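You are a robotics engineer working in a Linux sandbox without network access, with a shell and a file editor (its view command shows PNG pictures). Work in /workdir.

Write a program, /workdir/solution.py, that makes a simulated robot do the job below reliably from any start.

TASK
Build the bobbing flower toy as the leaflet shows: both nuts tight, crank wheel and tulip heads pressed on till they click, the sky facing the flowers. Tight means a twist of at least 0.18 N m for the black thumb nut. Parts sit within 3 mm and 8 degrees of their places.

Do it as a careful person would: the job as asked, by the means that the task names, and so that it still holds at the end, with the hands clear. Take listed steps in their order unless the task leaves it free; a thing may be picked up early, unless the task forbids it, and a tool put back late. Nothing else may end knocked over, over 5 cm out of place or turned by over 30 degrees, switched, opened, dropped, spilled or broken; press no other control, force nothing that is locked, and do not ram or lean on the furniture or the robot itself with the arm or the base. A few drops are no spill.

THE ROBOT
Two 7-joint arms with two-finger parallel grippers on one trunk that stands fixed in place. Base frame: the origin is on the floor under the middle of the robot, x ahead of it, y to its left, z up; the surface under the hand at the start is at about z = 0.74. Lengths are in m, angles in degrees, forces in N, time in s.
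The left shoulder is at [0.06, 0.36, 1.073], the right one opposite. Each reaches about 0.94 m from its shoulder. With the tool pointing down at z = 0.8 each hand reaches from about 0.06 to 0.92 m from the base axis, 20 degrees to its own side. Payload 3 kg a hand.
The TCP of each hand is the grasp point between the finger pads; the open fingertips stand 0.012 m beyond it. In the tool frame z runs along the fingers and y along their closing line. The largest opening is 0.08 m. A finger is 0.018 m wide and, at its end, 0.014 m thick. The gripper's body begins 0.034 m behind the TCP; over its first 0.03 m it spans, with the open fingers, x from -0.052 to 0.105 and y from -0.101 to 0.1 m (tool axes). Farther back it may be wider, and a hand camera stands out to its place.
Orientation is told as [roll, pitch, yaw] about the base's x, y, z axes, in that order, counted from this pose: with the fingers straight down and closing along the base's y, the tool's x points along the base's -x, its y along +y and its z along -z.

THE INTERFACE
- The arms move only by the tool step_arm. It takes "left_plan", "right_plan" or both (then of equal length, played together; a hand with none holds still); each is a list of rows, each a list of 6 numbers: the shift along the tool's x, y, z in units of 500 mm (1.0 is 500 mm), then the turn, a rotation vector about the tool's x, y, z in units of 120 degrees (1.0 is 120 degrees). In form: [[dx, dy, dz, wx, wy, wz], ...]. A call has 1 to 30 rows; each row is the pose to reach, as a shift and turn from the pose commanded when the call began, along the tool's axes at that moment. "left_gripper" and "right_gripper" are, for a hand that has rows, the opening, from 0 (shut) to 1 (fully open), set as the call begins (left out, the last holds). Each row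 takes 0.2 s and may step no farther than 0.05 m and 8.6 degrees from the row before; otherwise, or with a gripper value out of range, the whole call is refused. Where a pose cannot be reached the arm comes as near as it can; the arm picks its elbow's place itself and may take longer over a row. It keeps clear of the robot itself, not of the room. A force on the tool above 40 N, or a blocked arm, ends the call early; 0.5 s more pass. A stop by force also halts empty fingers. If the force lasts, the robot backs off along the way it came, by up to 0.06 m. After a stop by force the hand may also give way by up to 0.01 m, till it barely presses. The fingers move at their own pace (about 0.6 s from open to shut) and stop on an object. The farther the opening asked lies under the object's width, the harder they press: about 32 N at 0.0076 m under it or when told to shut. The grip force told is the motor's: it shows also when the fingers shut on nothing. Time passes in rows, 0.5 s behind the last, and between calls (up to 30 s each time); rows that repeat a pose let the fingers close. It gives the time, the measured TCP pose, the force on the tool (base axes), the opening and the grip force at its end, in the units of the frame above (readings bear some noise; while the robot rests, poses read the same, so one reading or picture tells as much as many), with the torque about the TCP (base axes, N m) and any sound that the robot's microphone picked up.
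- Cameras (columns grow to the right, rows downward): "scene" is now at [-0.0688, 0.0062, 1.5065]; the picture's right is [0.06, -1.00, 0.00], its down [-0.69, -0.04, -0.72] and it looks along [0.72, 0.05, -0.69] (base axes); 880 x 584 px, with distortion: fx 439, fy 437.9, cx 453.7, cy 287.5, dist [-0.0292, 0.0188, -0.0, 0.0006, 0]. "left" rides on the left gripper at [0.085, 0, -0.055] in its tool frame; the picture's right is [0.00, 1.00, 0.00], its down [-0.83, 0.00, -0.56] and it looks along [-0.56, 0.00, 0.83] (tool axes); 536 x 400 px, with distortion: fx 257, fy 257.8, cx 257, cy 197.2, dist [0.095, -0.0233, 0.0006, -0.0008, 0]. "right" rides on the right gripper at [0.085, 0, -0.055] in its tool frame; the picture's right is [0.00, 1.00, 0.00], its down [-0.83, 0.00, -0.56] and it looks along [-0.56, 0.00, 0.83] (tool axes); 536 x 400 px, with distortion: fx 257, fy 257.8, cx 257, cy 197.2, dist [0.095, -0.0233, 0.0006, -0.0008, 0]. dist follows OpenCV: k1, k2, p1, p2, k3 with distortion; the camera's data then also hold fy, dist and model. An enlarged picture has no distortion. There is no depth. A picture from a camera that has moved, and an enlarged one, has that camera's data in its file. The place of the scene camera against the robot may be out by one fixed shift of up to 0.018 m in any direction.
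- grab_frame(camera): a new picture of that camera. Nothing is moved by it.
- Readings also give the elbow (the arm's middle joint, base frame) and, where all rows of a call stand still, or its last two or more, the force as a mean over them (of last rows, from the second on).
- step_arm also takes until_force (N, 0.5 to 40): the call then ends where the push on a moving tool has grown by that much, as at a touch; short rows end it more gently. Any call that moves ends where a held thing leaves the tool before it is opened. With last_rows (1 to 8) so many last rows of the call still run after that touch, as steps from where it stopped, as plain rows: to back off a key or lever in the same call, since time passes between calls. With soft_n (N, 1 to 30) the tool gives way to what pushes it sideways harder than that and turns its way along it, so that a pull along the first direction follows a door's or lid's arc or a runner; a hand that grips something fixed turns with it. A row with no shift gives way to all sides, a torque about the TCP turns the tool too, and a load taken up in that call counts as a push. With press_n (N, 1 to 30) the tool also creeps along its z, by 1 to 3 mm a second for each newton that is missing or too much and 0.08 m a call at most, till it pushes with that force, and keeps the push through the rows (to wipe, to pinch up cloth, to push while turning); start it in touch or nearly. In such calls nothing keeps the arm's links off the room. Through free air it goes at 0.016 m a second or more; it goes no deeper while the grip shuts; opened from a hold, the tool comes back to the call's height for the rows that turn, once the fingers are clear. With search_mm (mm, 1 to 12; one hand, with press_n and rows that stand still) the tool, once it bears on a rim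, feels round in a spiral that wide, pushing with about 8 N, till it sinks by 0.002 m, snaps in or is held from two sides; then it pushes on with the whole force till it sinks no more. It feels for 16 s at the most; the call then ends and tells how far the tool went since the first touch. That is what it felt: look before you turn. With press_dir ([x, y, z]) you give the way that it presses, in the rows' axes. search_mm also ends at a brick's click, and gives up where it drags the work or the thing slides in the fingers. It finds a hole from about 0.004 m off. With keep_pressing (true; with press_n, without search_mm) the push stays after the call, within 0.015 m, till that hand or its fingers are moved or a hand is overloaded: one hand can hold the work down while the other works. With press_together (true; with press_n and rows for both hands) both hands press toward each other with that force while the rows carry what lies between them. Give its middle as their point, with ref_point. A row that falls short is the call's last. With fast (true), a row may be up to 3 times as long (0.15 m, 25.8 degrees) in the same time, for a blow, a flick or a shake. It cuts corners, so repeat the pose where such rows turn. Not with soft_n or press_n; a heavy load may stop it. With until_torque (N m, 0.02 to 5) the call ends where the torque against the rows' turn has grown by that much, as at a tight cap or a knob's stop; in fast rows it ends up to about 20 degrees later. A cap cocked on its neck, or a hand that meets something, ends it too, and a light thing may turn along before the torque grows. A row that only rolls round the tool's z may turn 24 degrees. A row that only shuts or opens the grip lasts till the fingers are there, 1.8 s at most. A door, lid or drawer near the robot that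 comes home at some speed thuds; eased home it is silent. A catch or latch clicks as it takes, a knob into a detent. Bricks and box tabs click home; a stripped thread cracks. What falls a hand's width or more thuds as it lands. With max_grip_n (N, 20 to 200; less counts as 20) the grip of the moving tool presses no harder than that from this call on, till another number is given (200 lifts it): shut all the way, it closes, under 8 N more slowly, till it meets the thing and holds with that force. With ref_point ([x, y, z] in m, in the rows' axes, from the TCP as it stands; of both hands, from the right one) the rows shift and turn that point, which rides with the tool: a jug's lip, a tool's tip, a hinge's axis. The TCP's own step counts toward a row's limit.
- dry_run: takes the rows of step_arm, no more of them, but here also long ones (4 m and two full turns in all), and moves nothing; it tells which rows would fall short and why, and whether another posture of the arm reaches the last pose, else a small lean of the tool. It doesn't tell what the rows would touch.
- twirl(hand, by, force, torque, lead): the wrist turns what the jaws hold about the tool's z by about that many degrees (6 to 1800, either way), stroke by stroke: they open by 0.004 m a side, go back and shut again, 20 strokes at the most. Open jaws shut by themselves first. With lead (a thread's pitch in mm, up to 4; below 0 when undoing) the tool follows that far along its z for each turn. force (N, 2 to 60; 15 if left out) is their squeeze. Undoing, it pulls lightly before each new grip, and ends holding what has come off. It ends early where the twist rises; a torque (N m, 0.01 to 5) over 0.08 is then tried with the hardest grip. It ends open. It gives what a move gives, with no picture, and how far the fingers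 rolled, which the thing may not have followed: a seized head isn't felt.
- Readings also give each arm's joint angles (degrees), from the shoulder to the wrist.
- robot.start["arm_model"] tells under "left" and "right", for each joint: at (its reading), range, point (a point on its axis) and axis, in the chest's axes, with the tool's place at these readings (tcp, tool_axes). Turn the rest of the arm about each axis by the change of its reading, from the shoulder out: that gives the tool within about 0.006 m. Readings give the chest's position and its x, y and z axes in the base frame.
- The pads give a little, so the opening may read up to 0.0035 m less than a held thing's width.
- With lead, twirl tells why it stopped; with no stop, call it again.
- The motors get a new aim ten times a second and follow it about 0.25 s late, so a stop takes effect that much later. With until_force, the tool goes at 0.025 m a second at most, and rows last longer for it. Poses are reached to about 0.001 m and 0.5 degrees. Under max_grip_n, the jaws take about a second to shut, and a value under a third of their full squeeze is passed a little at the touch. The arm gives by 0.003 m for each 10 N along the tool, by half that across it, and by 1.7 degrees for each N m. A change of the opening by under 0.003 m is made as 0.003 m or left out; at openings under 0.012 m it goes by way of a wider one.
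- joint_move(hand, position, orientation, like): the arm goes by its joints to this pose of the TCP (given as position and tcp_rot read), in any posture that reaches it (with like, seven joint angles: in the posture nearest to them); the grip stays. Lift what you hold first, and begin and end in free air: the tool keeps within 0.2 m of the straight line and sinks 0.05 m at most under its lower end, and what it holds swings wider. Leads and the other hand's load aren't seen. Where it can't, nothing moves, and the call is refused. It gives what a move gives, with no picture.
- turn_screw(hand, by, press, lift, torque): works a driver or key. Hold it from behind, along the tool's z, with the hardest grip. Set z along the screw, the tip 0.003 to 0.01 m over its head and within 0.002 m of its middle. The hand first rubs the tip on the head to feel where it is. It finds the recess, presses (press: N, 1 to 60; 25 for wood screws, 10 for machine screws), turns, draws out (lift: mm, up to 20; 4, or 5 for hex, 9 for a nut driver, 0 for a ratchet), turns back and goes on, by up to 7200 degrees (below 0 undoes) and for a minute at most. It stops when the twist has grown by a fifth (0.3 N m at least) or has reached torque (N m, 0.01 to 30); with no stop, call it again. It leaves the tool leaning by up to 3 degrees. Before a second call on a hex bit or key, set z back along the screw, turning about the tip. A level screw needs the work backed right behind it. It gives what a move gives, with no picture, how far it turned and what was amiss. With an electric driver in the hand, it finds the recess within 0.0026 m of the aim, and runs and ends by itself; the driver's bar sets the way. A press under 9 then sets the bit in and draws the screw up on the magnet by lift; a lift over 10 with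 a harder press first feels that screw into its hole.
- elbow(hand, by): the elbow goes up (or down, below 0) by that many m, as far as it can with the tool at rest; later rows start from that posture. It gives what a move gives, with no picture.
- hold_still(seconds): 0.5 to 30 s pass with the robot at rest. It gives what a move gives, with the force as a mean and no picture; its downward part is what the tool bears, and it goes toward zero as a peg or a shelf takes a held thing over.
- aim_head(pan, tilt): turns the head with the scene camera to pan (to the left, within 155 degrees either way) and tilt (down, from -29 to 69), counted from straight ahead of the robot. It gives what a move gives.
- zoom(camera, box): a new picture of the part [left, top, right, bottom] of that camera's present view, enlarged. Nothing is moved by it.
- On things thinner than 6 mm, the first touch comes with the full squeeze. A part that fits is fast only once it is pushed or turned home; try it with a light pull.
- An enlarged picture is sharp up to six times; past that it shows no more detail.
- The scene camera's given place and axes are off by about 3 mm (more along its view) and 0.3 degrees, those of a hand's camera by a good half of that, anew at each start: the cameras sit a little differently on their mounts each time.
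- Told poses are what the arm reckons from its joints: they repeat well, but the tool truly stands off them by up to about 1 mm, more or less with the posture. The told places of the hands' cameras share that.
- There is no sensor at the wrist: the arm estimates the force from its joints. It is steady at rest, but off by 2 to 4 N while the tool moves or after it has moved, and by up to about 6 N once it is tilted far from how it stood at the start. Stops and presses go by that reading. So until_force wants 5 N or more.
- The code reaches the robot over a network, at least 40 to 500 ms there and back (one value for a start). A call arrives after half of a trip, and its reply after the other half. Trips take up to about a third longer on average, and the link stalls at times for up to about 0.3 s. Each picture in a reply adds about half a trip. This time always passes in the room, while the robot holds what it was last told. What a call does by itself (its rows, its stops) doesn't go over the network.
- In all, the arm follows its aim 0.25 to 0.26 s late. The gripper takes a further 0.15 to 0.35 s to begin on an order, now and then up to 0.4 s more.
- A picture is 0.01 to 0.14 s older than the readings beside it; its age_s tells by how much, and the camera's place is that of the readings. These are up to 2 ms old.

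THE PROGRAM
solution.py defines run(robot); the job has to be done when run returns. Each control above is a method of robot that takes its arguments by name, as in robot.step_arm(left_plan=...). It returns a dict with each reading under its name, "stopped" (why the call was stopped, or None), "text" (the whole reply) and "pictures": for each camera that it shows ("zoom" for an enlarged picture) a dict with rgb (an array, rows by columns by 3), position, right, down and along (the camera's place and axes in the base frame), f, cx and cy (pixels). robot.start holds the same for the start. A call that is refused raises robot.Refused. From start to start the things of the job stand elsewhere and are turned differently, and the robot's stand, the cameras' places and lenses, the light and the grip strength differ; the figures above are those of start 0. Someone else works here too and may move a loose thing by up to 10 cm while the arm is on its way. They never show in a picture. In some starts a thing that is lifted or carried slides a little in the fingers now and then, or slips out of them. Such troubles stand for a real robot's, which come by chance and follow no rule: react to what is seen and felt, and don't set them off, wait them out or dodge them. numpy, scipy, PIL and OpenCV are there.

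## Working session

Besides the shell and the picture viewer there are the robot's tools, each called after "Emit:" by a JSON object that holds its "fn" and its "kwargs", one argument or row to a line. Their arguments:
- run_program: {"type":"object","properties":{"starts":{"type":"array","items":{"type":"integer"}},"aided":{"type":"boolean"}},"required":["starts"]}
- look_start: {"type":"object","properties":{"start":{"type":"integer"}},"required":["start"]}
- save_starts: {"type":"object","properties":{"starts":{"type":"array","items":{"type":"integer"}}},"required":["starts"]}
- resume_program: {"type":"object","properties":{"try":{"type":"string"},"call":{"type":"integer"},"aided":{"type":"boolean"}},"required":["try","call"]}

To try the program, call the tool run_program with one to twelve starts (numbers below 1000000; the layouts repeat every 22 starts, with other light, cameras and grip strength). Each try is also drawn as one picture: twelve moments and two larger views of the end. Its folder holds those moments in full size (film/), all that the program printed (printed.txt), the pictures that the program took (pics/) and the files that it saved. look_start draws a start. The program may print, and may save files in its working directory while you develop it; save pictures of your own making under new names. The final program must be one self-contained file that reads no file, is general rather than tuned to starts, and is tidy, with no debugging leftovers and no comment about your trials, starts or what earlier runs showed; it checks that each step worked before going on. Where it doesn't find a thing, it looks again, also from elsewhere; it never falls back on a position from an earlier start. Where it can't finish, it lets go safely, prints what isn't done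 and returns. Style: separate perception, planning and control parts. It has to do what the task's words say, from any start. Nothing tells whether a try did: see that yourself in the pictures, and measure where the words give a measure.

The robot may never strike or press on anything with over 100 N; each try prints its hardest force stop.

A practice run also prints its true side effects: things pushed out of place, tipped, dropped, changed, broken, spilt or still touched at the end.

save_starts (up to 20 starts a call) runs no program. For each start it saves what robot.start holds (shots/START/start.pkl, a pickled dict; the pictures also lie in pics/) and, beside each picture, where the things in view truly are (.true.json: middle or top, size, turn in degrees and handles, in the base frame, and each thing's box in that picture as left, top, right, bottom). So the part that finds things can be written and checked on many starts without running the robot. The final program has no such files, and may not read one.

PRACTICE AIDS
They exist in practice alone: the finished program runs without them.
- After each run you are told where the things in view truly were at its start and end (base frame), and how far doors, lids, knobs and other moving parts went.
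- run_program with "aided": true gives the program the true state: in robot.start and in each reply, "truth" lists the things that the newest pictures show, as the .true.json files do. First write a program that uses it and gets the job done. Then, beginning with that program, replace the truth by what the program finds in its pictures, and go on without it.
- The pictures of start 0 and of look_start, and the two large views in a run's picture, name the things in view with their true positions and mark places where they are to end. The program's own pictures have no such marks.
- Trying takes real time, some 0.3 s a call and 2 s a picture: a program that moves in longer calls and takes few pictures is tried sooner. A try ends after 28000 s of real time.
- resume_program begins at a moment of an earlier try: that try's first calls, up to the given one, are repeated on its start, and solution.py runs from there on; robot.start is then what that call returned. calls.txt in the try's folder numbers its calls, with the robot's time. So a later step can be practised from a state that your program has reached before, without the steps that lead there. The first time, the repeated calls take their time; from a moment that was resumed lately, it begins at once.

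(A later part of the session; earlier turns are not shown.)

```bash
cd /workdir && cat src/50_planning.py
```

```text
# ======================================================================================================
# Planning
# ======================================================================================================

DOWN = np.diag([-1.0, 1.0, -1.0, 1.0])
HANDS = ("left", "right")
SHOULDERS = {"left": np.array([0.06, 0.36, 1.073]), "right": np.array([0.06, -0.36, 1.073])}
MIDDLE_ROLL = {"left": -45.0, "right": 45.0}
WRIST_BACK, WRIST_OFFSET, LONGEST_STRETCH, WIDEST_ROLL = 0.207, 0.088, 0.708, 150.0
EYE = np.array([0.085, 0.0, -0.055])
EYE_AXES = np.array([[0.0, 1.0, 0.0], [-0.8261, 0.0, -0.5635], [-0.5635, 0.0, 0.8261]])
WIDE_OPEN = 0.08
LEAST_GAP, STANDOFF = 0.0015, 0.035


def tool_pose(position, yaw=0.0, lean=0.0):
    """The tool turned by yaw from straight down, with its fingers leaning out toward that heading."""
    return shift(position) @ turn(Z, yaw) @ turn(Y, -lean) @ DOWN


def toward_shoulder(side, tools):
    """The way from the last joint's head to the shoulder, in the tools' axes."""
    way = SHOULDERS[side] - tools[..., :3, 3] + WRIST_BACK * tools[..., :3, 2]
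    return np.einsum("...i,...ij->...j", way, tools[..., :3, :3])


def posture(side, tools):
    """How far the arm is stretched (m), its last joint is rolled from mid-range and its wrist is bent (degrees)."""
    x, y, z = np.moveaxis(toward_shoulder(side, tools), -1, 0)
    return (np.hypot(np.hypot(x, y) - WRIST_OFFSET, z), wrap(np.degrees(np.arctan2(y, x)) - MIDDLE_ROLL[side]),
            np.degrees(np.arctan2(np.hypot(x, y), -z)))


def strain(side, tools, widest_roll=WIDEST_ROLL):
    """What it costs the arm to stand at these tool poses; infinite where it can't."""
    stretch, roll, bend = posture(side, tools)
    lean = np.degrees(np.arccos(np.clip(-tools[..., 2, 2], -1, 1)))
    cost = (lean / 40) ** 2 + (np.maximum(stretch - 0.67, 0) / 0.03) ** 2 + (np.maximum(abs(roll) - 100, 0) / 40) ** 2
    able = (0.3 < stretch) & (stretch < LONGEST_STRETCH) & (abs(roll) < widest_roll) & (bend > 22) & (bend < 135)
    return np.where(able & (lean < 80), cost, np.inf)


def within_reach(side, T):
    """The pose drawn toward the shoulder as far as the arm's length asks."""
    for _ in range(3):
        excess = max(posture(side, T)[0] - LONGEST_STRETCH + 0.001, 0)
        T = shift(unit((SHOULDERS[side] - at(T)) * (1, 1, 0)) * excess) @ T
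    return T


def arm_rods(side, T):
    """The wrist and the forearm as rods: (one end, other end, radius)."""
    offset = T[:3, :3] @ unit(toward_shoulder(side, T) * (1, 1, 0))
    wrist = at(T) - WRIST_BACK * T[:3, 2] + WRIST_OFFSET * offset
    axle = 0.05 * np.cross(T[:3, 2], offset)
    return [(wrist - axle, wrist + axle, 0.056), (wrist, wrist + 0.3 * unit(SHOULDERS[side] + 0.15 * Z - wrist), 0.058)]


def finger_boxes(opening):
    one = FINGER_BOXES + (0, opening / 2, 0)
    return np.vstack([one, np.sort(one * (1, -1, 1), axis=1)])


def lowest(boxes, poses):
    """The height over the table of the boxes' lowest corner, at each pose."""
    up = poses[..., 2, :3]
    return (up @ boxes.mean(axis=1).T - abs(up) @ (boxes[:, 1] - boxes[:, 0]).T / 2).min(axis=-1) + poses[..., 2, 3] - TABLE


def arm_cloud(side, T, berth=0.02):
    """Points on a skin that lies at some distance around an arm."""
    parts = [apply(T, grid(*[steps(a - berth, b + berth, 0.016) for a, b in box.T]))
             for box in np.vstack([HAND_BOXES, finger_boxes(WIDE_OPEN)[[0, 5]]])]
    ball = unit(grid(*[(-1, -0.4, 0.4, 1)] * 3))
    parts += [a + s * (b - a) + (radius + berth) * ball for a, b, radius in arm_rods(side, T) for s in steps(0, 1, 0.1)]
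    return np.vstack(parts)


def inscribed_balls(boxes):
    for low, high in boxes:
        radius = (high - low).min() / 2
        yield from ((centre, radius) for centre in grid(*[steps(a + radius, b - radius, 1.5 * radius) for a, b in zip(low, high)]))


class Space:
    """What an arm has to keep clear of, as points, and the tool poses that it had better shun."""

    FAR = 0.03
    MAP_CORNER, MAP_SIZE, MAP_STEP = np.array([0.4, -0.7]), np.array([200, 350]), 0.004
    BALLS = [(*ball, side) for side in SIDES for ball in inscribed_balls(np.sort(FINGER_BOXES * (1, side, 1), axis=1))]
    BALLS += [(*ball, 0) for ball in inscribed_balls(HAND_BOXES)]

    def __init__(self, clouds, shunned=()):
        points = np.vstack(clouds)
        self.points = points[np.argsort(points[:, 2])].astype(np.float32)
        self.heights, self.shunned = self.points[:, 2].copy(), shunned

    def tree(self):
        return cKDTree(self.points, balanced_tree=False)

    def floor_map(self):
        free = np.ones(self.MAP_SIZE, np.uint8)
        free[self.cells(self.points[self.heights < TABLE + 0.2])] = 0
        return cv2.distanceTransform(free, cv2.DIST_L2, 5) * self.MAP_STEP

    def cells(self, points):
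        cells = np.clip((points[..., :2] - self.MAP_CORNER) / self.MAP_STEP + 0.5, 0, self.MAP_SIZE - 1).astype(int)
        return cells[..., 0], cells[..., 1]

    def room(self, points):
        """How far it is from each of the points to the nearest thing, seen from above."""
        return self.floor_map[self.cells(points)]

    def aversion(self, tools):
        cost = 0
        for T in self.shunned:
            likeness = np.einsum("...ij,ij->...", tools[..., :3, :3], T[:3, :3])
            cost = cost + 1.5 * np.exp(5 * (likeness - 3) - ((tools[..., :3, 3] - at(T)) ** 2).sum(axis=-1) / 0.1 ** 2)
        return cost

    def admits(self, tools, openings):
        """A quick and rough test of many tool poses, which only those fail that are surely blocked."""
        free = np.ones(len(tools), bool)
        for centre, radius, side in self.BALLS:
            T = tools[free]
            points = T[:, :3, 3] + T[:, :3, :3] @ centre + T[:, :3, 1] * side * openings[free, None] / 2
            free[free] = np.isinf(self.tree.query(points, distance_upper_bound=radius + LEAST_GAP)[0])
        return free

    def above(self, z):
        return self.points[np.searchsorted(self.heights, np.float32(z - self.FAR)):]

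    def gap(self, boxes, T):
        """The distance between the points and the boxes at that pose, up to FAR."""
        to_local, boxes = inverse(T).astype(np.float32), boxes.astype(np.float32)
        local = to_local[:3, :3] @ self.above(TABLE + lowest(boxes, T)).T + to_local[:3, 3:]
        for axis in (2, 0, 1):
            low, high = boxes[:, 0, axis].min() - self.FAR, boxes[:, 1, axis].max() + self.FAR
            local = local[:, (local[axis] > low) & (local[axis] < high)]
        outside = np.maximum(np.maximum(boxes[:, 0, :, None] - local, local - boxes[:, 1, :, None]), 0)
        return float(np.sqrt((outside ** 2).sum(axis=1).min(initial=self.FAR ** 2)))

    def body_gap(self, side, T):
        """The same for hand, wrist and forearm, with the table counted in."""
        gap = min(self.gap(HAND_BOXES, T), lowest(HAND_BOXES, T))
        for a, b, radius in arm_rods(side, T):
            bottom = min(a[2], b[2]) - radius
            points = self.above(bottom) - a
            beside = points - np.outer(np.clip(points @ (b - a) / ((b - a) @ (b - a)), 0, 1), b - a)
            gap = min(gap, np.sqrt((beside ** 2).sum(axis=1).min(initial=1)) - radius, bottom - TABLE)
        return gap

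    def hand_gap(self, side, T, opening, load=None):
        held = self.gap(load.shape.boxes, T @ load.local) if load else self.FAR
        return min(self.body_gap(side, T), self.gap(finger_boxes(opening), T), held)


def tightness(gap):
    return np.inf if gap < LEAST_GAP else (max(0.008 - gap, 0) / 0.004) ** 2


# ---- Paths

def swing_and_yaw(T):
    swing = turn_onto(-Z, T[:3, 2])
    return turn_vector(swing), heading((inverse(swing) @ T @ DOWN)[:3, 0])


def righted(T, share):
    """The tool with that share of its lean taken back."""
    swing = swing_and_yaw(T)[0]
    return turn_about(at(T), turn(swing, -share * norm(swing))) @ T


def glide(side, start, goal, step, step_turn=7.5):
    """Poses along a straight line to the goal, yawing the way round that the wrist's range allows."""
    (swing0, yaw0), (swing1, yaw1) = swing_and_yaw(start), swing_and_yaw(goal)
    swept = wrap(heading(at(goal) - SHOULDERS[side]) - heading(at(start) - SHOULDERS[side]))
    about = posture(side, goal)[1] - posture(side, start)[1] + swept
    yawed = about + wrap(yaw1 - yaw0 - about)
    count = int(np.ceil(max(norm(at(goal) - at(start)) / step, (abs(yawed) + norm(swing1 - swing0)) / step_turn, 1)))
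    poses = []
    for s in np.arange(1, count + 1) / count:
        swing = swing0 + s * (swing1 - swing0)
        poses.append(shift(at(start) + s * (at(goal) - at(start))) @ turn(swing, norm(swing))
                     @ turn(Z, yaw0 + s * yawed) @ DOWN)
    return poses


def way_out(side, start, space, opening, load):
    """Where a hand at close quarters best backs off to, in a straight line."""
    def room(way):
        gaps = [space.hand_gap(side, shift(way * length) @ start, opening, load) for length in steps(0.01, 0.05, 0.01)]
        return np.mean(gaps) + min(gaps) - 0.002 * way @ start[:3, 2]

    ways = [way for way in unit(grid((-1, 0, 1), (-1, 0, 1), (0.2, 1, 3))) if np.isfinite(strain(side, shift(way * 0.05) @ start))]
    return shift(0.05 * max(ways, key=room, default=-start[:3, 2])) @ start


def route(side, start, goal, space, opening, load=None):
    """A low, clear way to the goal in three stretches: up, across and down. None if there is none."""
    def gap(T):
        return space.hand_gap(side, T, opening, load)

    def stretch(a, b):
        return [within_reach(side, T) for T in glide(side, a, b, 0.03)]

    def narrowest(poses, needed):
        least = Space.FAR
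        for T in poses:
            least = min(least, gap(T))
            if least < needed:
                break
        return least

    best, best_gap = None, 0.004
    least_up, least_down = (min(0.7 * gap(T), 0.008) for T in (start, goal))
    for righting, back, rise in itertools.product((0, 0.5), (0, 0.06, 0.15), (0, 0.025, 0.05, 0.08, 0.12, 0.16, 0.21, 0.27)):
        top = max(start[2, 3], goal[2, 3]) + rise
        first, last = (within_reach(side, shift(-back, 0, top - T[2, 3]) @ righted(T, righting)) for T in (start, goal))
        up, across, down = stretch(start, first), stretch(first, last), stretch(last, goal)
        if top > 1.25 or np.isinf(strain(side, np.array(across), WIDEST_ROLL + 10)).any():
            continue
        width = narrowest(across, best_gap)
        if width > best_gap and narrowest(up, least_up) >= least_up and narrowest(down, least_down) >= least_down:
            best, best_gap = (up, across, down), width
            if width > 0.02:
                break
    return best


# ---- Grips

class Station:
    """A pose of a part, and the straight way and its length by which the part leaves or comes to it.

    Square: the fingers have to point along that way. Short: how far the part has yet to drop from there.
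    Spares: by how much the open fingers may stand wider than the part."""

    def __init__(self, pose, way=Z, length=0.015, cost=0.0, square=False, short=0.0, spares=(0.022, 0.013, 0.007)):
        self.pose, self.way, self.length, self.cost = pose, way, length, cost
        self.square, self.short, self.spares = square, short, spares


def first_station(thing):
    """Where a thing is taken. The sky leans back in its rack, and the closing fingers tip it forward."""
    if thing.kind is SKY and thing.root.kind is RACKS[2][0]:
        righted = thing.parent.pose @ SKY_RIGHTED
        return Station(righted, righted[:3, 2], 0.03, spares=(0.06,))
    raised = apply(thing.pose, thing.shape.cloud)[:, 2].min() > TABLE + 0.004
    return Station(thing.pose, length=0.05 if thing.root.kind is BASE else 0.035 if raised else 0.015)


class Grip:
    """How one hand stands at a part at a station, how wide it opens there and how it backs away when empty."""

    def __init__(self, side, tool, width, station, space, own):
        self.side, self.tool, self.width, self.station = side, tool, width, station
        self.opening, self.back, self.cost = None, None, np.inf
        carried = [shift(station.way * station.length * part) @ tool for part in (0.33, 0.67, 1)]
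        body = min(space.body_gap(side, tool), own.gap(HAND_BOXES, tool))
        if body < LEAST_GAP or np.isinf(strain(side, carried[-1])):
            return
        fingers = {}
        for spare in station.spares:
            opening = min(width + spare, WIDE_OPEN)
            boxes = finger_boxes(opening)
            if lowest(boxes, tool) > 0.001:
                fingers[opening] = min(space.gap(boxes, tool), own.gap(boxes, tool) + 0.001)
        if not fingers or max(fingers.values()) < LEAST_GAP:
            return
        self.opening = max(fingers, key=fingers.get)
        gap = min(body, fingers[self.opening], *(space.hand_gap(side, T, width) for T in carried))
        for way in (-tool[:3, 2], unit(Z - tool[:3, 2]), Z):
            poses = [shift(way * length) @ tool for length in (0.012, 0.025, 0.04, 0.055)]
            if gap >= LEAST_GAP and np.isfinite(strain(side, poses[-1])):
                cost = tightness(min(gap, *(min(space.hand_gap(side, T, self.opening), own.gap(HAND_BOXES, T),
                                                own.gap(finger_boxes(self.opening), T) + 0.001) for T in poses)))
                if cost < self.cost - 0.2:
                    self.cost, self.back = cost, way * 0.055
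                if cost < tightness(gap) + 0.2:
                    break


def grasps(holds, bites=()):
    """Tool poses in a part's frame all round each hold's closing line, with their widths and costs.

    With bites (mm) come further ones, in which the fingertips' corners reach only so far past the hold."""
    nips = [(quarter @ at_mm(0, 0, bite - 12 * np.cos(np.radians(lean)) - 9 * np.sin(np.radians(abs(lean)))) @ turn(Y, lean),
             (13 - bite) / 4) for quarter in spins(Y, 90) for lean in steps(-60, 60, 15) for bite in bites]
    all_round, found = [(T, 0) for T in spins(Y, 15)] + nips, []
    for point, line, width, cost, *only in holds:
        way = only[0] if only else np.cross(unit(np.cross(line, Z if abs(line[2]) < 0.9 else X)), line)
        frame = at_mm(*point)
        frame[:3, :3] = np.column_stack([np.cross(line, way), line, way])
        found += [(frame @ T @ flip, width * MM, cost + extra)
                  for T, extra in all_round[:1 if only else None] for flip in (STANDING, HALF_TURN)]
    return tuple(np.array(column) for column in zip(*found))


@functools.cache
def all_grasps(kind):
    """Every grasp by which a part can be taken at a pinch."""
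    poses, widths, costs = grasps(kind.holds + kind.makeshifts, (3.5, 6, 10))
    sound = Space([kind.shape.cloud]).admits(poses, widths + 0.007)
    return poses[sound], widths[sound], costs[sound]


def station_costs(kind, options, station, space, hands=HANDS, screened=True):
< truncated lines 314-404 >
...apply(T, shape.middle) * (1, 1, 0)) @ T
    spots = grid(steps(0.56, 0.76, 0.02), steps(-0.4, 0.4, 0.02))
    points = spots[:, None] + shadow(apply(T, shape.cloud), 0.3, max(shape.radius / 10, 0.004))
    costs = handiness(points, space) + np.hypot(spots[:, 0] - 0.58, spots[:, 1]) * 6
    costs[space.room(points).min(axis=1) < 0.01] = np.inf
    for _ in range(2):
        k = costs.argmin()
        if np.isfinite(costs[k]):
            yield Station(shift(*spots[k], 0) @ T, cost=cost + costs[k] / 2)
            costs[np.linalg.norm(spots - spots[k], axis=1) < 0.1] = np.inf


def resting_places(kind, rests, space):
    """Stations where a part can be put down to be taken anew."""
    return [station for T, period in rests for yaw in range(0, period, 45)
            for station in free_places(kind.shape, turn(Z, yaw) @ T, space)]


# ---- Fallen parts

DIRECTIONS = cKDTree(unit([v for v in grid(*[range(-12, 13)] * 3) if abs(v).max() == 12]))
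TILTS = np.array([turn(X, aside) @ tool_pose((0, 0, 0), 0, lean) for aside in (0, -25, 25) for lean in steps(-67.5, 67.5, 7.5)])


@functools.cache
def toppling(kind):
    """A part's centre of mass and, for each of the directions in it that may point up: how high that centre stands,
    how high it ends when the part topples from there, and how far the part then is from its usual rest (degrees)."""
    centre, ups = kind.shape.cloud.mean(axis=0), DIRECTIONS.data
    heights = ((centre - np.unique(kind.shape.quads.reshape(-1, 3), axis=0)) @ ups.T).max(axis=0)
    near = DIRECTIONS.query(ups, 9)[1]
    end = near[np.arange(len(ups)), heights[near].argmin(axis=1)]
    for _ in range(7):
        end = end[end]
    usual = (kind.rests[0][0] @ kind.twins)[:, 2, :3]
    return centre, heights, heights[end], np.degrees(np.arccos(np.clip((ups[end] @ usual.T).max(axis=1), -1, 1)))


def lettings_go(kind, poses):
    """For each of these grasps and each tilt of the tool: how low over the table the fingers can let the part go,
    and what that costs, by how far it has to topple and how it will lie."""
    centre, heights, end_heights, astray = toppling(kind)
    ups = np.einsum("gij,tj->gti", poses[:, :3, :3], TILTS[:, 2, :3])
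    k = DIRECTIONS.query(ups)[1]
    above_centre = np.einsum("gti,gi->gt", ups, poses[:, :3, 3] - centre)
    hand = -TABLE - np.minimum(lowest(HAND_BOXES, TILTS) - 0.003, lowest(finger_boxes(0.06), TILTS))
    height = np.maximum(heights[k] + above_centre, hand) + 0.002
    return height, (height - above_centre - end_heights[k]) / 0.004 + astray[k] / 15


def lowering_places(load, space):
    """Stations at which a load may be let go, however it lies in the fingers."""
    (height,), (costs,) = lettings_go(load.kind, inverse(load.local)[None])
    return [station for k in np.argsort(costs)[:8] for yaw in spins(Z, 45)
            for station in free_places(load.shape, shift(0, 0, TABLE + height[k]) @ yaw @ TILTS[k] @ load.local, space, costs[k])]


def rescuing_grip(thing, space):
    """The grip by which a fallen part is best taken to be laid down anew; or None."""
    poses, widths, costs = all_grasps(thing.kind)
    here = [first_station(thing)]
    chain = plan_carries(thing.kind, (poses, widths, costs + 2 * lettings_go(thing.kind, poses)[1].min(axis=1)), [here, here], space)
    return chain and chain[0][0]


def raking(thing, space):
    """How shut fingers can push a part to a handier place: the hand, and the tool's poses before and after; or None."""
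    points = apply(thing.pose, thing.shape.cloud)
    own, spots, middle = Space([points]), shadow(points, 0.1, 0.004), points.mean(axis=0)
    pushes = []
    for way in np.array(spins(Z, 15))[:, :3, 0]:
        lengths = steps(0.01, 0.1, 0.01)
        covered = spots + lengths[:, None, None] * way[:2]
        clear = np.minimum.accumulate(space.room(covered).min(axis=1)) >= min(space.room(spots).min(), 0.004)
        costs = np.where(clear & (lengths > 0.025), handiness(covered, space) + lengths * 8, np.inf)
        pushes.append((costs.min() - handiness(spots, space), way, lengths[costs.argmin()]))
    tools = np.array([tool_pose((0, 0, TABLE), yaw, lean) for yaw in range(0, 360, 15) for lean in (0, 15, -15, 30, 45)])
    tools[:, 2, 3] += 0.002 - lowest(finger_boxes(0), tools)
    tips = tools[:, :3, 2] * 0.008
    for gain, way, length in sorted(pushes, key=lambda push: push[0]):
        line = abs(np.cross(points - middle, way)[:, 2]) < 0.012
        behind = middle + way * (((points[line] - middle) @ way).min() - 0.022)
        firsts = tools.copy()
        firsts[:, :2, 3] = behind[:2] - tips[:, :2]
        lasts = shift(way * (length + 0.01)) @ firsts
        costs = np.array([np.maximum(strain(side, firsts), strain(side, lasts)) for side in HANDS]) + space.aversion(firsts)
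        costs[:, ~space.admits(firsts, np.zeros(len(firsts)))] = np.inf
        for hand, k in zip(*np.unravel_index(np.argsort(costs, axis=None), costs.shape)):
            if gain > 0 or np.isinf(costs[hand, k]):
                break
            down = [shift(0, 0, rise) @ firsts[k] for rise in (0, 0.015, 0.035)]
            if (min(own.gap(np.vstack([HAND_BOXES, finger_boxes(0)]), T) for T in down) > LEAST_GAP
                    and all(space.hand_gap(HANDS[hand], T, 0) > 0.003 for T in down + glide(HANDS[hand], firsts[k], lasts[k], 0.015))):
                return HANDS[hand], firsts[k], lasts[k]
    return None


# ---- Sliding things within reach

def nudged(T, ahead, aside, yaw, coarseness=1):
    """Poses on the table within these ranges of a pose: along x, along y, and turned either way."""
    return np.array([shift(x, y, 0) @ turn_about(at(T), turn(Z, angle)) @ T
                     for x, y, angle in grid(steps(*ahead, 0.005 * coarseness), steps(*aside, 0.01 * coarseness),
                                             steps(-yaw, yaw, 3 * coarseness))])


def room_around(shape, T, spots):
    """How far the nearest of the spots lies outside a thing's footprint; below 0 if one lies within."""
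    outside = abs((spots - T[:2, 3]) @ T[:2, :2]) - shape.boxes[0, 1, :2]
    return (np.linalg.norm(np.maximum(outside, 0), axis=1) + np.minimum(outside.max(axis=1), 0)).min()


def shadow(points, height, step):
    return np.unique(np.round(points[points[:, 2] < TABLE + height, :2] / step), axis=0) * step


def effort(side, tools):
    """The strain at these tool poses, going on smoothly where they are out of reach."""
    return np.minimum(strain(side, tools), 12) + (np.maximum(posture(side, tools)[0] - 0.675, 0) / 0.012) ** 2


def roomy_pose(shape, start, poses, costs, space, nudge=0.0, extra=lambda k: 0):
    """The cheapest of the poses to which a thing can slide, nudging nothing farther than given.

    Room around it counts too, and so does an extra cost that is worked out only for the poses in the lead."""
    taken = shadow(space.points, 0.1, 0.003)

    def room(T):
        return room_around(shape, T, taken) + nudge

    best, least, needed = start, np.inf, min(room(start) - 0.001, 0.006)
    for k in np.argsort(costs):
        if costs[k] >= least:
            break
        cost = costs[k] + (max(0.015 - room(poses[k]), 0) / 0.006) ** 2
        if cost < least and all(room(between(start, poses[k], share)) > needed for share in steps(0.2, 1, 0.2)):
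            best, least = min((best, least), (poses[k], cost + extra(k)), key=lambda option: option[1])
    return best


def building_site(base, space):
    """A free pose for the toy at which each hand reaches its stud from straight above, with room for the crank."""
    poses = nudged(shift(0.74, 0.04, TABLE) @ turn(Z, -90), (-0.08, 0.09), (-0.1, 0.1), 15)
    costs = np.linalg.norm(poses[:, :2, 3] - base[:2, 3], axis=1) * 5 + (poses[:, 0, 0] / 0.25) ** 2
    for side, stud in zip(HANDS, STUDS):
        costs += (np.maximum(posture(side, poses @ at_mm(*stud, 135) @ DOWN)[0] - 0.66, 0) / 0.012) ** 2
    room = space.room((poses @ at_mm(150, 0, 0))[:, :2, 3])
    return roomy_pose(BASE.shape, base, poses, costs + (np.maximum(0.05 - room, 0) / 0.03) ** 2, space)


def giving_way(rack, home, space):
    """A pose for a rack, hardly off its home, that leaves the most room behind it."""
    poses = nudged(home, (-0.04, 0), (-0.01, 0.01), 15)
    costs = np.array([apply(T, rack.shape.corners)[:, 0].max() / 0.004 + abs(T[1, 3] - home[1, 3]) / 0.01 for T in poses])
    return roomy_pose(rack.shape, rack.pose, poses, costs, space)


def away_from(thing, base, space):
    """A free pose for the toy that leaves a hand room round a thing beside it."""
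    poses = nudged(base, (-0.08, 0.04), (-0.16, 0.16), 18, 2)
    spots = shadow(apply(thing.pose, thing.shape.cloud), 0.1, 0.006)
    room = np.array([[room_around(BASE.shape, between(base, T, share), spots) for share in (0, 0.2, 1)] for T in poses])
    costs = np.maximum(0.11 - room[:, 2], 0) / 0.008 + np.linalg.norm(poses[:, :3, 3] - at(base), axis=1) * 10
    costs += (np.maximum(poses[:, 0, 3] - 0.75, 0) / 0.02) ** 2 + (poses[:, 0, 0] / 0.3) ** 2
    return roomy_pose(BASE.shape, base, poses, np.where(room[:, 1] < room[:, 0] - 0.001, np.inf, costs), space)


def presenting(thing, base, toy, space):
    """A free pose for the toy at which a hand gets best at a part that has fallen onto it."""
    tools, widths, costs = all_grasps(thing.kind)
    tools = (thing.pose @ thing.kind.twins[:, None] @ tools).reshape(-1, 4, 4)
    widths, costs = np.tile(widths + 0.007, len(thing.kind.twins)), np.tile(costs, len(thing.kind.twins))
    close_by = Space([apply(base, toy)])
    likely = np.flatnonzero((tools[:, 2, 2] < -0.3) & (lowest(HAND_BOXES, tools) > LEAST_GAP))
    likely = likely[close_by.admits(tools[likely], widths[likely])]
    likely = likely[::1 + len(likely) // 400]
    costs = costs[likely] + [tightness(close_by.gap(np.vstack([HAND_BOXES, finger_boxes(widths[k])]), tools[k])) for k in likely]
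    tools, costs = inverse(base) @ tools[likely[np.isfinite(costs)]], costs[np.isfinite(costs)]
    poses = nudged(shift(at(base)) @ turn(Z, -90), (-0.1, 0.02), (-0.12, 0.12), 54, 3)
    efforts = np.min([(effort(side, poses[:, None] @ tools) + costs).min(axis=1, initial=np.inf) for side in HANDS], axis=0)
    moved = np.linalg.norm((poses - base)[:, :3, 3], axis=1) + 0.1 * np.linalg.norm((poses - base)[:, :3, 0], axis=1)
    return roomy_pose(BASE.shape, base, poses, efforts + 10 * moved, space)


def carrying_efforts(side, kind, starts, slot, toy, sites):
    """The tool poses in the toy's frame that put a part in a slot, and the effort for each start, site and such pose."""
    tools, widths, costs = grasps(kind.holds)
    tools, costs = (kind.twins[:, None] @ tools).reshape(-1, 4, 4), np.tile(costs, len(kind.twins))
    space, raised = Space([toy]), shift(0, 0, 0.003) @ slot
    costs += [tightness(min(space.gap(HAND_BOXES, T), space.gap(finger_boxes(widths[0] + 0.007), T))) if T[2, 2] < -0.3
              else np.inf for T in raised @ tools]
    tools, costs = tools[costs < 8], costs[costs < 8]
    at_start = effort(side, np.reshape(starts, (-1, 1, 1, 4, 4)) @ kind.twins[:, None] @ tools).min(axis=1)
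    return raised @ tools, at_start[:, None] + effort(side, (sites @ raised)[:, None] @ tools) + costs


def swung_in(rack, base, toy, space):
    """Where the sky's rack gets when it is pulled by the fence's left end till the left hand reaches the sky."""
    angles = steps(0, 24, 1.5)
    poses = np.array([rack.pose @ turn_about((0.11, 0, 0), turn(Z, angle)) for angle in angles])
    handy_site = shift(base[0, 3], 0.05, TABLE) @ turn(Z, -90)
    costs = carrying_efforts("left", SKY, poses @ SKY_RIGHTED, SKY_SLOT, toy, handy_site[None])[1].min(axis=(1, 2))
    costs += angles / 10 + 1.5 * (angles > 0)
    costs[[norm(at(T) - at(rack.home)) > 0.045 or norm(turn_vector(inverse(rack.home) @ T)) > 25 for T in poses]] = np.inf
    return roomy_pose(rack.shape, rack.pose, poses, costs, space, 0.022)


def finishing_site(side, kind, start, slot, base, toy, space):
    """A free pose for the toy at which a hand can take a part at its start and reach its slot with the same grasp."""
    poses = nudged(base, (-0.04, 0.03), (-0.14, 0.14), 15)
    costs = 5 * np.linalg.norm(poses[:, :3, 3] - at(base), axis=1) + (poses[:, 0, 0] / 0.25) ** 2
    tools, (efforts,) = carrying_efforts(side, kind, start, slot, toy, poses)
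    if kind is FENCE:
        needed = shadow(arm_cloud(side, start @ grasps([picket_hold(1, 27, 45)])[0][0], 0), 0.16, 0.012)
        costs += [(max(-room_around(BASE.shape, T, needed), 0) / 0.012) ** 2 for T in poses]

    def crowding(k):
        return min(efforts[k, g] + min(tightness(space.body_gap(side, poses[k] @ tools[g]) - 0.003), 15)
                   for g in np.argsort(efforts[k])[:5]) - efforts[k].min()

    return roomy_pose(BASE.shape, base, poses, costs + efforts.min(axis=1), space, extra=crowding)


# ---- Points of view

def visible_outline(eye, scope, shapes, others):
    """For each of the placed shapes, how many of its outline's points within a scope (centre, radius) the eye sees."""
    target, radius = scope
    along = unit(target - eye)
    right = unit(np.cross(along, Z))
    camera = Camera(eye, [right, np.cross(along, right), along], 40 * norm(target - eye) / radius, (40, 40), (80, 80))
    return [len(Outline(camera, *placed, [p for p in shapes if p is not placed] + others, 400).points) for placed in shapes]


def view_worth(eye, scope, first_eye, shapes, others):
    """What a second picture from that eye adds to one from the first."""
    crossing = np.sin(np.radians(angle_between(scope[0] - eye, scope[0] - first_eye)))
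    return crossing * np.prod(np.minimum(visible_outline(eye, scope, shapes, others), 80) / 80) ** (1 / len(shapes))


def looking(target, yaw, dip, distance):
    """The tool pose at which a hand's camera looks at the target with that heading and dip."""
    T = tool_pose((0, 0, 0), yaw, 36 - dip)
    return shift(target - distance * apply(turn(Z, yaw) @ turn(Y, dip), X) - apply(T, EYE)) @ T


def lookouts(side, scope, first_eye, shapes, others, space):
    """Clear tool poses from which a hand's camera sees the scope well, the best first, with their worth."""
    (target, radius), options = scope, []
    for yaw, dip, distance in grid(range(-165, 180, 15), (18, 30, 45), 1.25 * radius + np.array([0.21, 0.28, 0.36])):
        T = looking(target, yaw, dip, distance)
        crossing = np.sin(np.radians(angle_between(target - apply(T, EYE), target - first_eye)))
        options.append((crossing, (1.2 - distance) / (1 + 0.2 * float(strain(side, T))), T))
    found = []
    for crossing, ease, T in sorted(options, key=lambda option: -option[0] * option[1]):
        if len(found) == 24 or crossing * ease <= max([0] + [worth for worth, _ in found]):
            break
        if space.hand_gap(side, T, WIDE_OPEN) > 0.02:
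            found.append((ease * view_worth(apply(T, EYE), scope, first_eye, shapes, others), T))
    return sorted(found, key=lambda option: -option[0])
```

```bash
cd /workdir && sed -n 312,408p src/50_planning.py
```

```text
def station_costs(kind, options, station, space, hands=HANDS, screened=True):
    """A first guess of what it costs to be at a station, for each hand, grasp and twin."""
    poses, widths, costs = options
    tools = station.pose @ kind.twins[None] @ poses[:, None]
    strains = np.array([strain(side, tools) + (0 if side in hands else np.inf) for side in HANDS])
    able = (lowest(finger_boxes(0.02), tools) > 0.001) & (lowest(HAND_BOXES, tools) > LEAST_GAP) & np.isfinite(strains).any(axis=0)
    if station.square:
        able &= -tools[..., :3, 2] @ station.way > np.cos(np.radians(5))
    if screened:
        able[able] = space.admits(tools[able], widths[np.nonzero(able)[0]] + min(station.spares))
    return np.where(able, strains, np.inf) + costs[:, None] / 2 + station.cost + space.aversion(tools)


def plan_carries(kind, options, layers, space, holding=None, hands=HANDS):
    """The cheapest chain of carries through one station of each layer, as pairs of grips; or None.

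    The options are the grasps to choose from. A part that is in a hand already comes with holding: (side, tool pose
    in the part's frame, width). Clearances are checked closely only for the chain in the lead."""
    if not all(layers):
        return None
    if holding:
        options = [np.concatenate([column, [own]]) for column, own in zip(options, (*holding[1:], 0))]
    poses, widths, _ = options
    stations = [station for layer in layers for station in layer]
    table = np.array([station_costs(kind, options, station, space, hands, layer in (layers[0], layers[-1])).astype(np.float32)
                      for layer in layers for station in layer])
    grips, own = {}, {}
    if holding:
        table[0], table[1:, 1 - HANDS.index(holding[0]), -1] = np.inf, np.inf
        table[0, HANDS.index(holding[0]), -1, 0] = 0
        grips[0, HANDS.index(holding[0]), len(poses) - 1, 0] = None
    cheapest = table.min(axis=-1).reshape(len(stations), -1)
    numbers = np.split(np.arange(len(stations)), np.cumsum([len(layer) for layer in layers[:-1]]))
    for _ in range(2500):
        chain = cheapest_chain(cheapest, numbers)
        if chain is None:
            return None
        entries = [(index, *divmod(column, len(poses))) for index, column in chain]
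        entries = [(*entry, int(table[entry].argmin())) for entry in entries]
        unchecked = [entry for entry in entries if entry not in grips]
        if not unchecked:
            return [(grips[a], grips[b]) for a, b in zip(entries[::2], entries[1::2])]
        for index, hand, grasp, twin in unchecked:
            station = stations[index]
            if index not in own:
                own[index] = Space([apply(station.pose, kind.shape.cloud)])
            grip = Grip(HANDS[hand], station.pose @ kind.twins[twin] @ poses[grasp], widths[grasp], station, space, own[index])
            grips[index, hand, grasp, twin] = grip
            table[index, hand, grasp, twin] += grip.cost
            cheapest[index, hand * len(poses) + grasp] = table[index, hand, grasp].min()
            if np.isinf(grip.cost):
                break
    return None


def cheapest_chain(costs, layers):
    """Through one station of each layer, keeping a grasp (column) from each to the next: [(station, column), ...]."""
    total, trail = np.zeros(1), []
    for here, there in zip(layers, layers[1:]):
        taken = total[:, None] + costs[here]
        brought = taken.min(axis=0) + costs[there]
        trail.append((here[taken.argmin(axis=0)], there, brought.argmin(axis=1)))
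        total = brought.min(axis=1)
    if not np.isfinite(total).any():
        return None
    station, chain = layers[-1][total.argmin()], []
    for origins, there, columns in reversed(trail):
        column = int(columns[np.flatnonzero(there == station)[0]])
        chain = [(int(origins[column]), column), (int(station), column)] + chain
        station = origins[column]
    return chain


def standoff(grip, load, space):
    """The tool pose at which a load waits before it goes to its station: straight out, or else back toward the arm."""
    near = shift(grip.station.way * grip.station.length) @ grip.tool
    return max((within_reach(grip.side, shift(STANDOFF * unit(way)) @ near) for way in (grip.station.way, grip.back)),
               key=lambda T: min(space.hand_gap(grip.side, T, grip.width, load), 0.01))


def handiness(points, space):
    """What it costs to take a part that covers these points (the last axis but one), for want of room and reach."""
    middle = points.mean(axis=-2)
    stretch = np.hypot(middle[..., 0] - SHOULDERS["left"][0], abs(middle[..., 1]) - SHOULDERS["left"][1])
    crowding = (np.maximum(0.05 - space.room(points).min(axis=-1), 0) / 0.025) ** 2
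    on_table = (points[..., 0].min(axis=-1) > 0.515) & (abs(points[..., 1]).max(axis=-1) < 0.5)
    return np.where(on_table, crowding + (np.maximum(stretch - 0.7, 0) / 0.05) ** 2, np.inf)


def free_places(shape, T, space, cost=0.0):
    """Stations for a part that stands like that, at the two handiest free spots of the table."""
    T = shift(-apply(T, shape.middle) * (1, 1, 0)) @ T
    spots = grid(steps(0.56, 0.76, 0.02), steps(-0.4, 0.4, 0.02))
    points = spots[:, None] + shadow(apply(T, shape.cloud), 0.3, max(shape.radius / 10, 0.004))
    costs = handiness(points, space) + np.hypot(spots[:, 0] - 0.58, spots[:, 1]) * 6
    costs[space.room(points).min(axis=1) < 0.01] = np.inf
```

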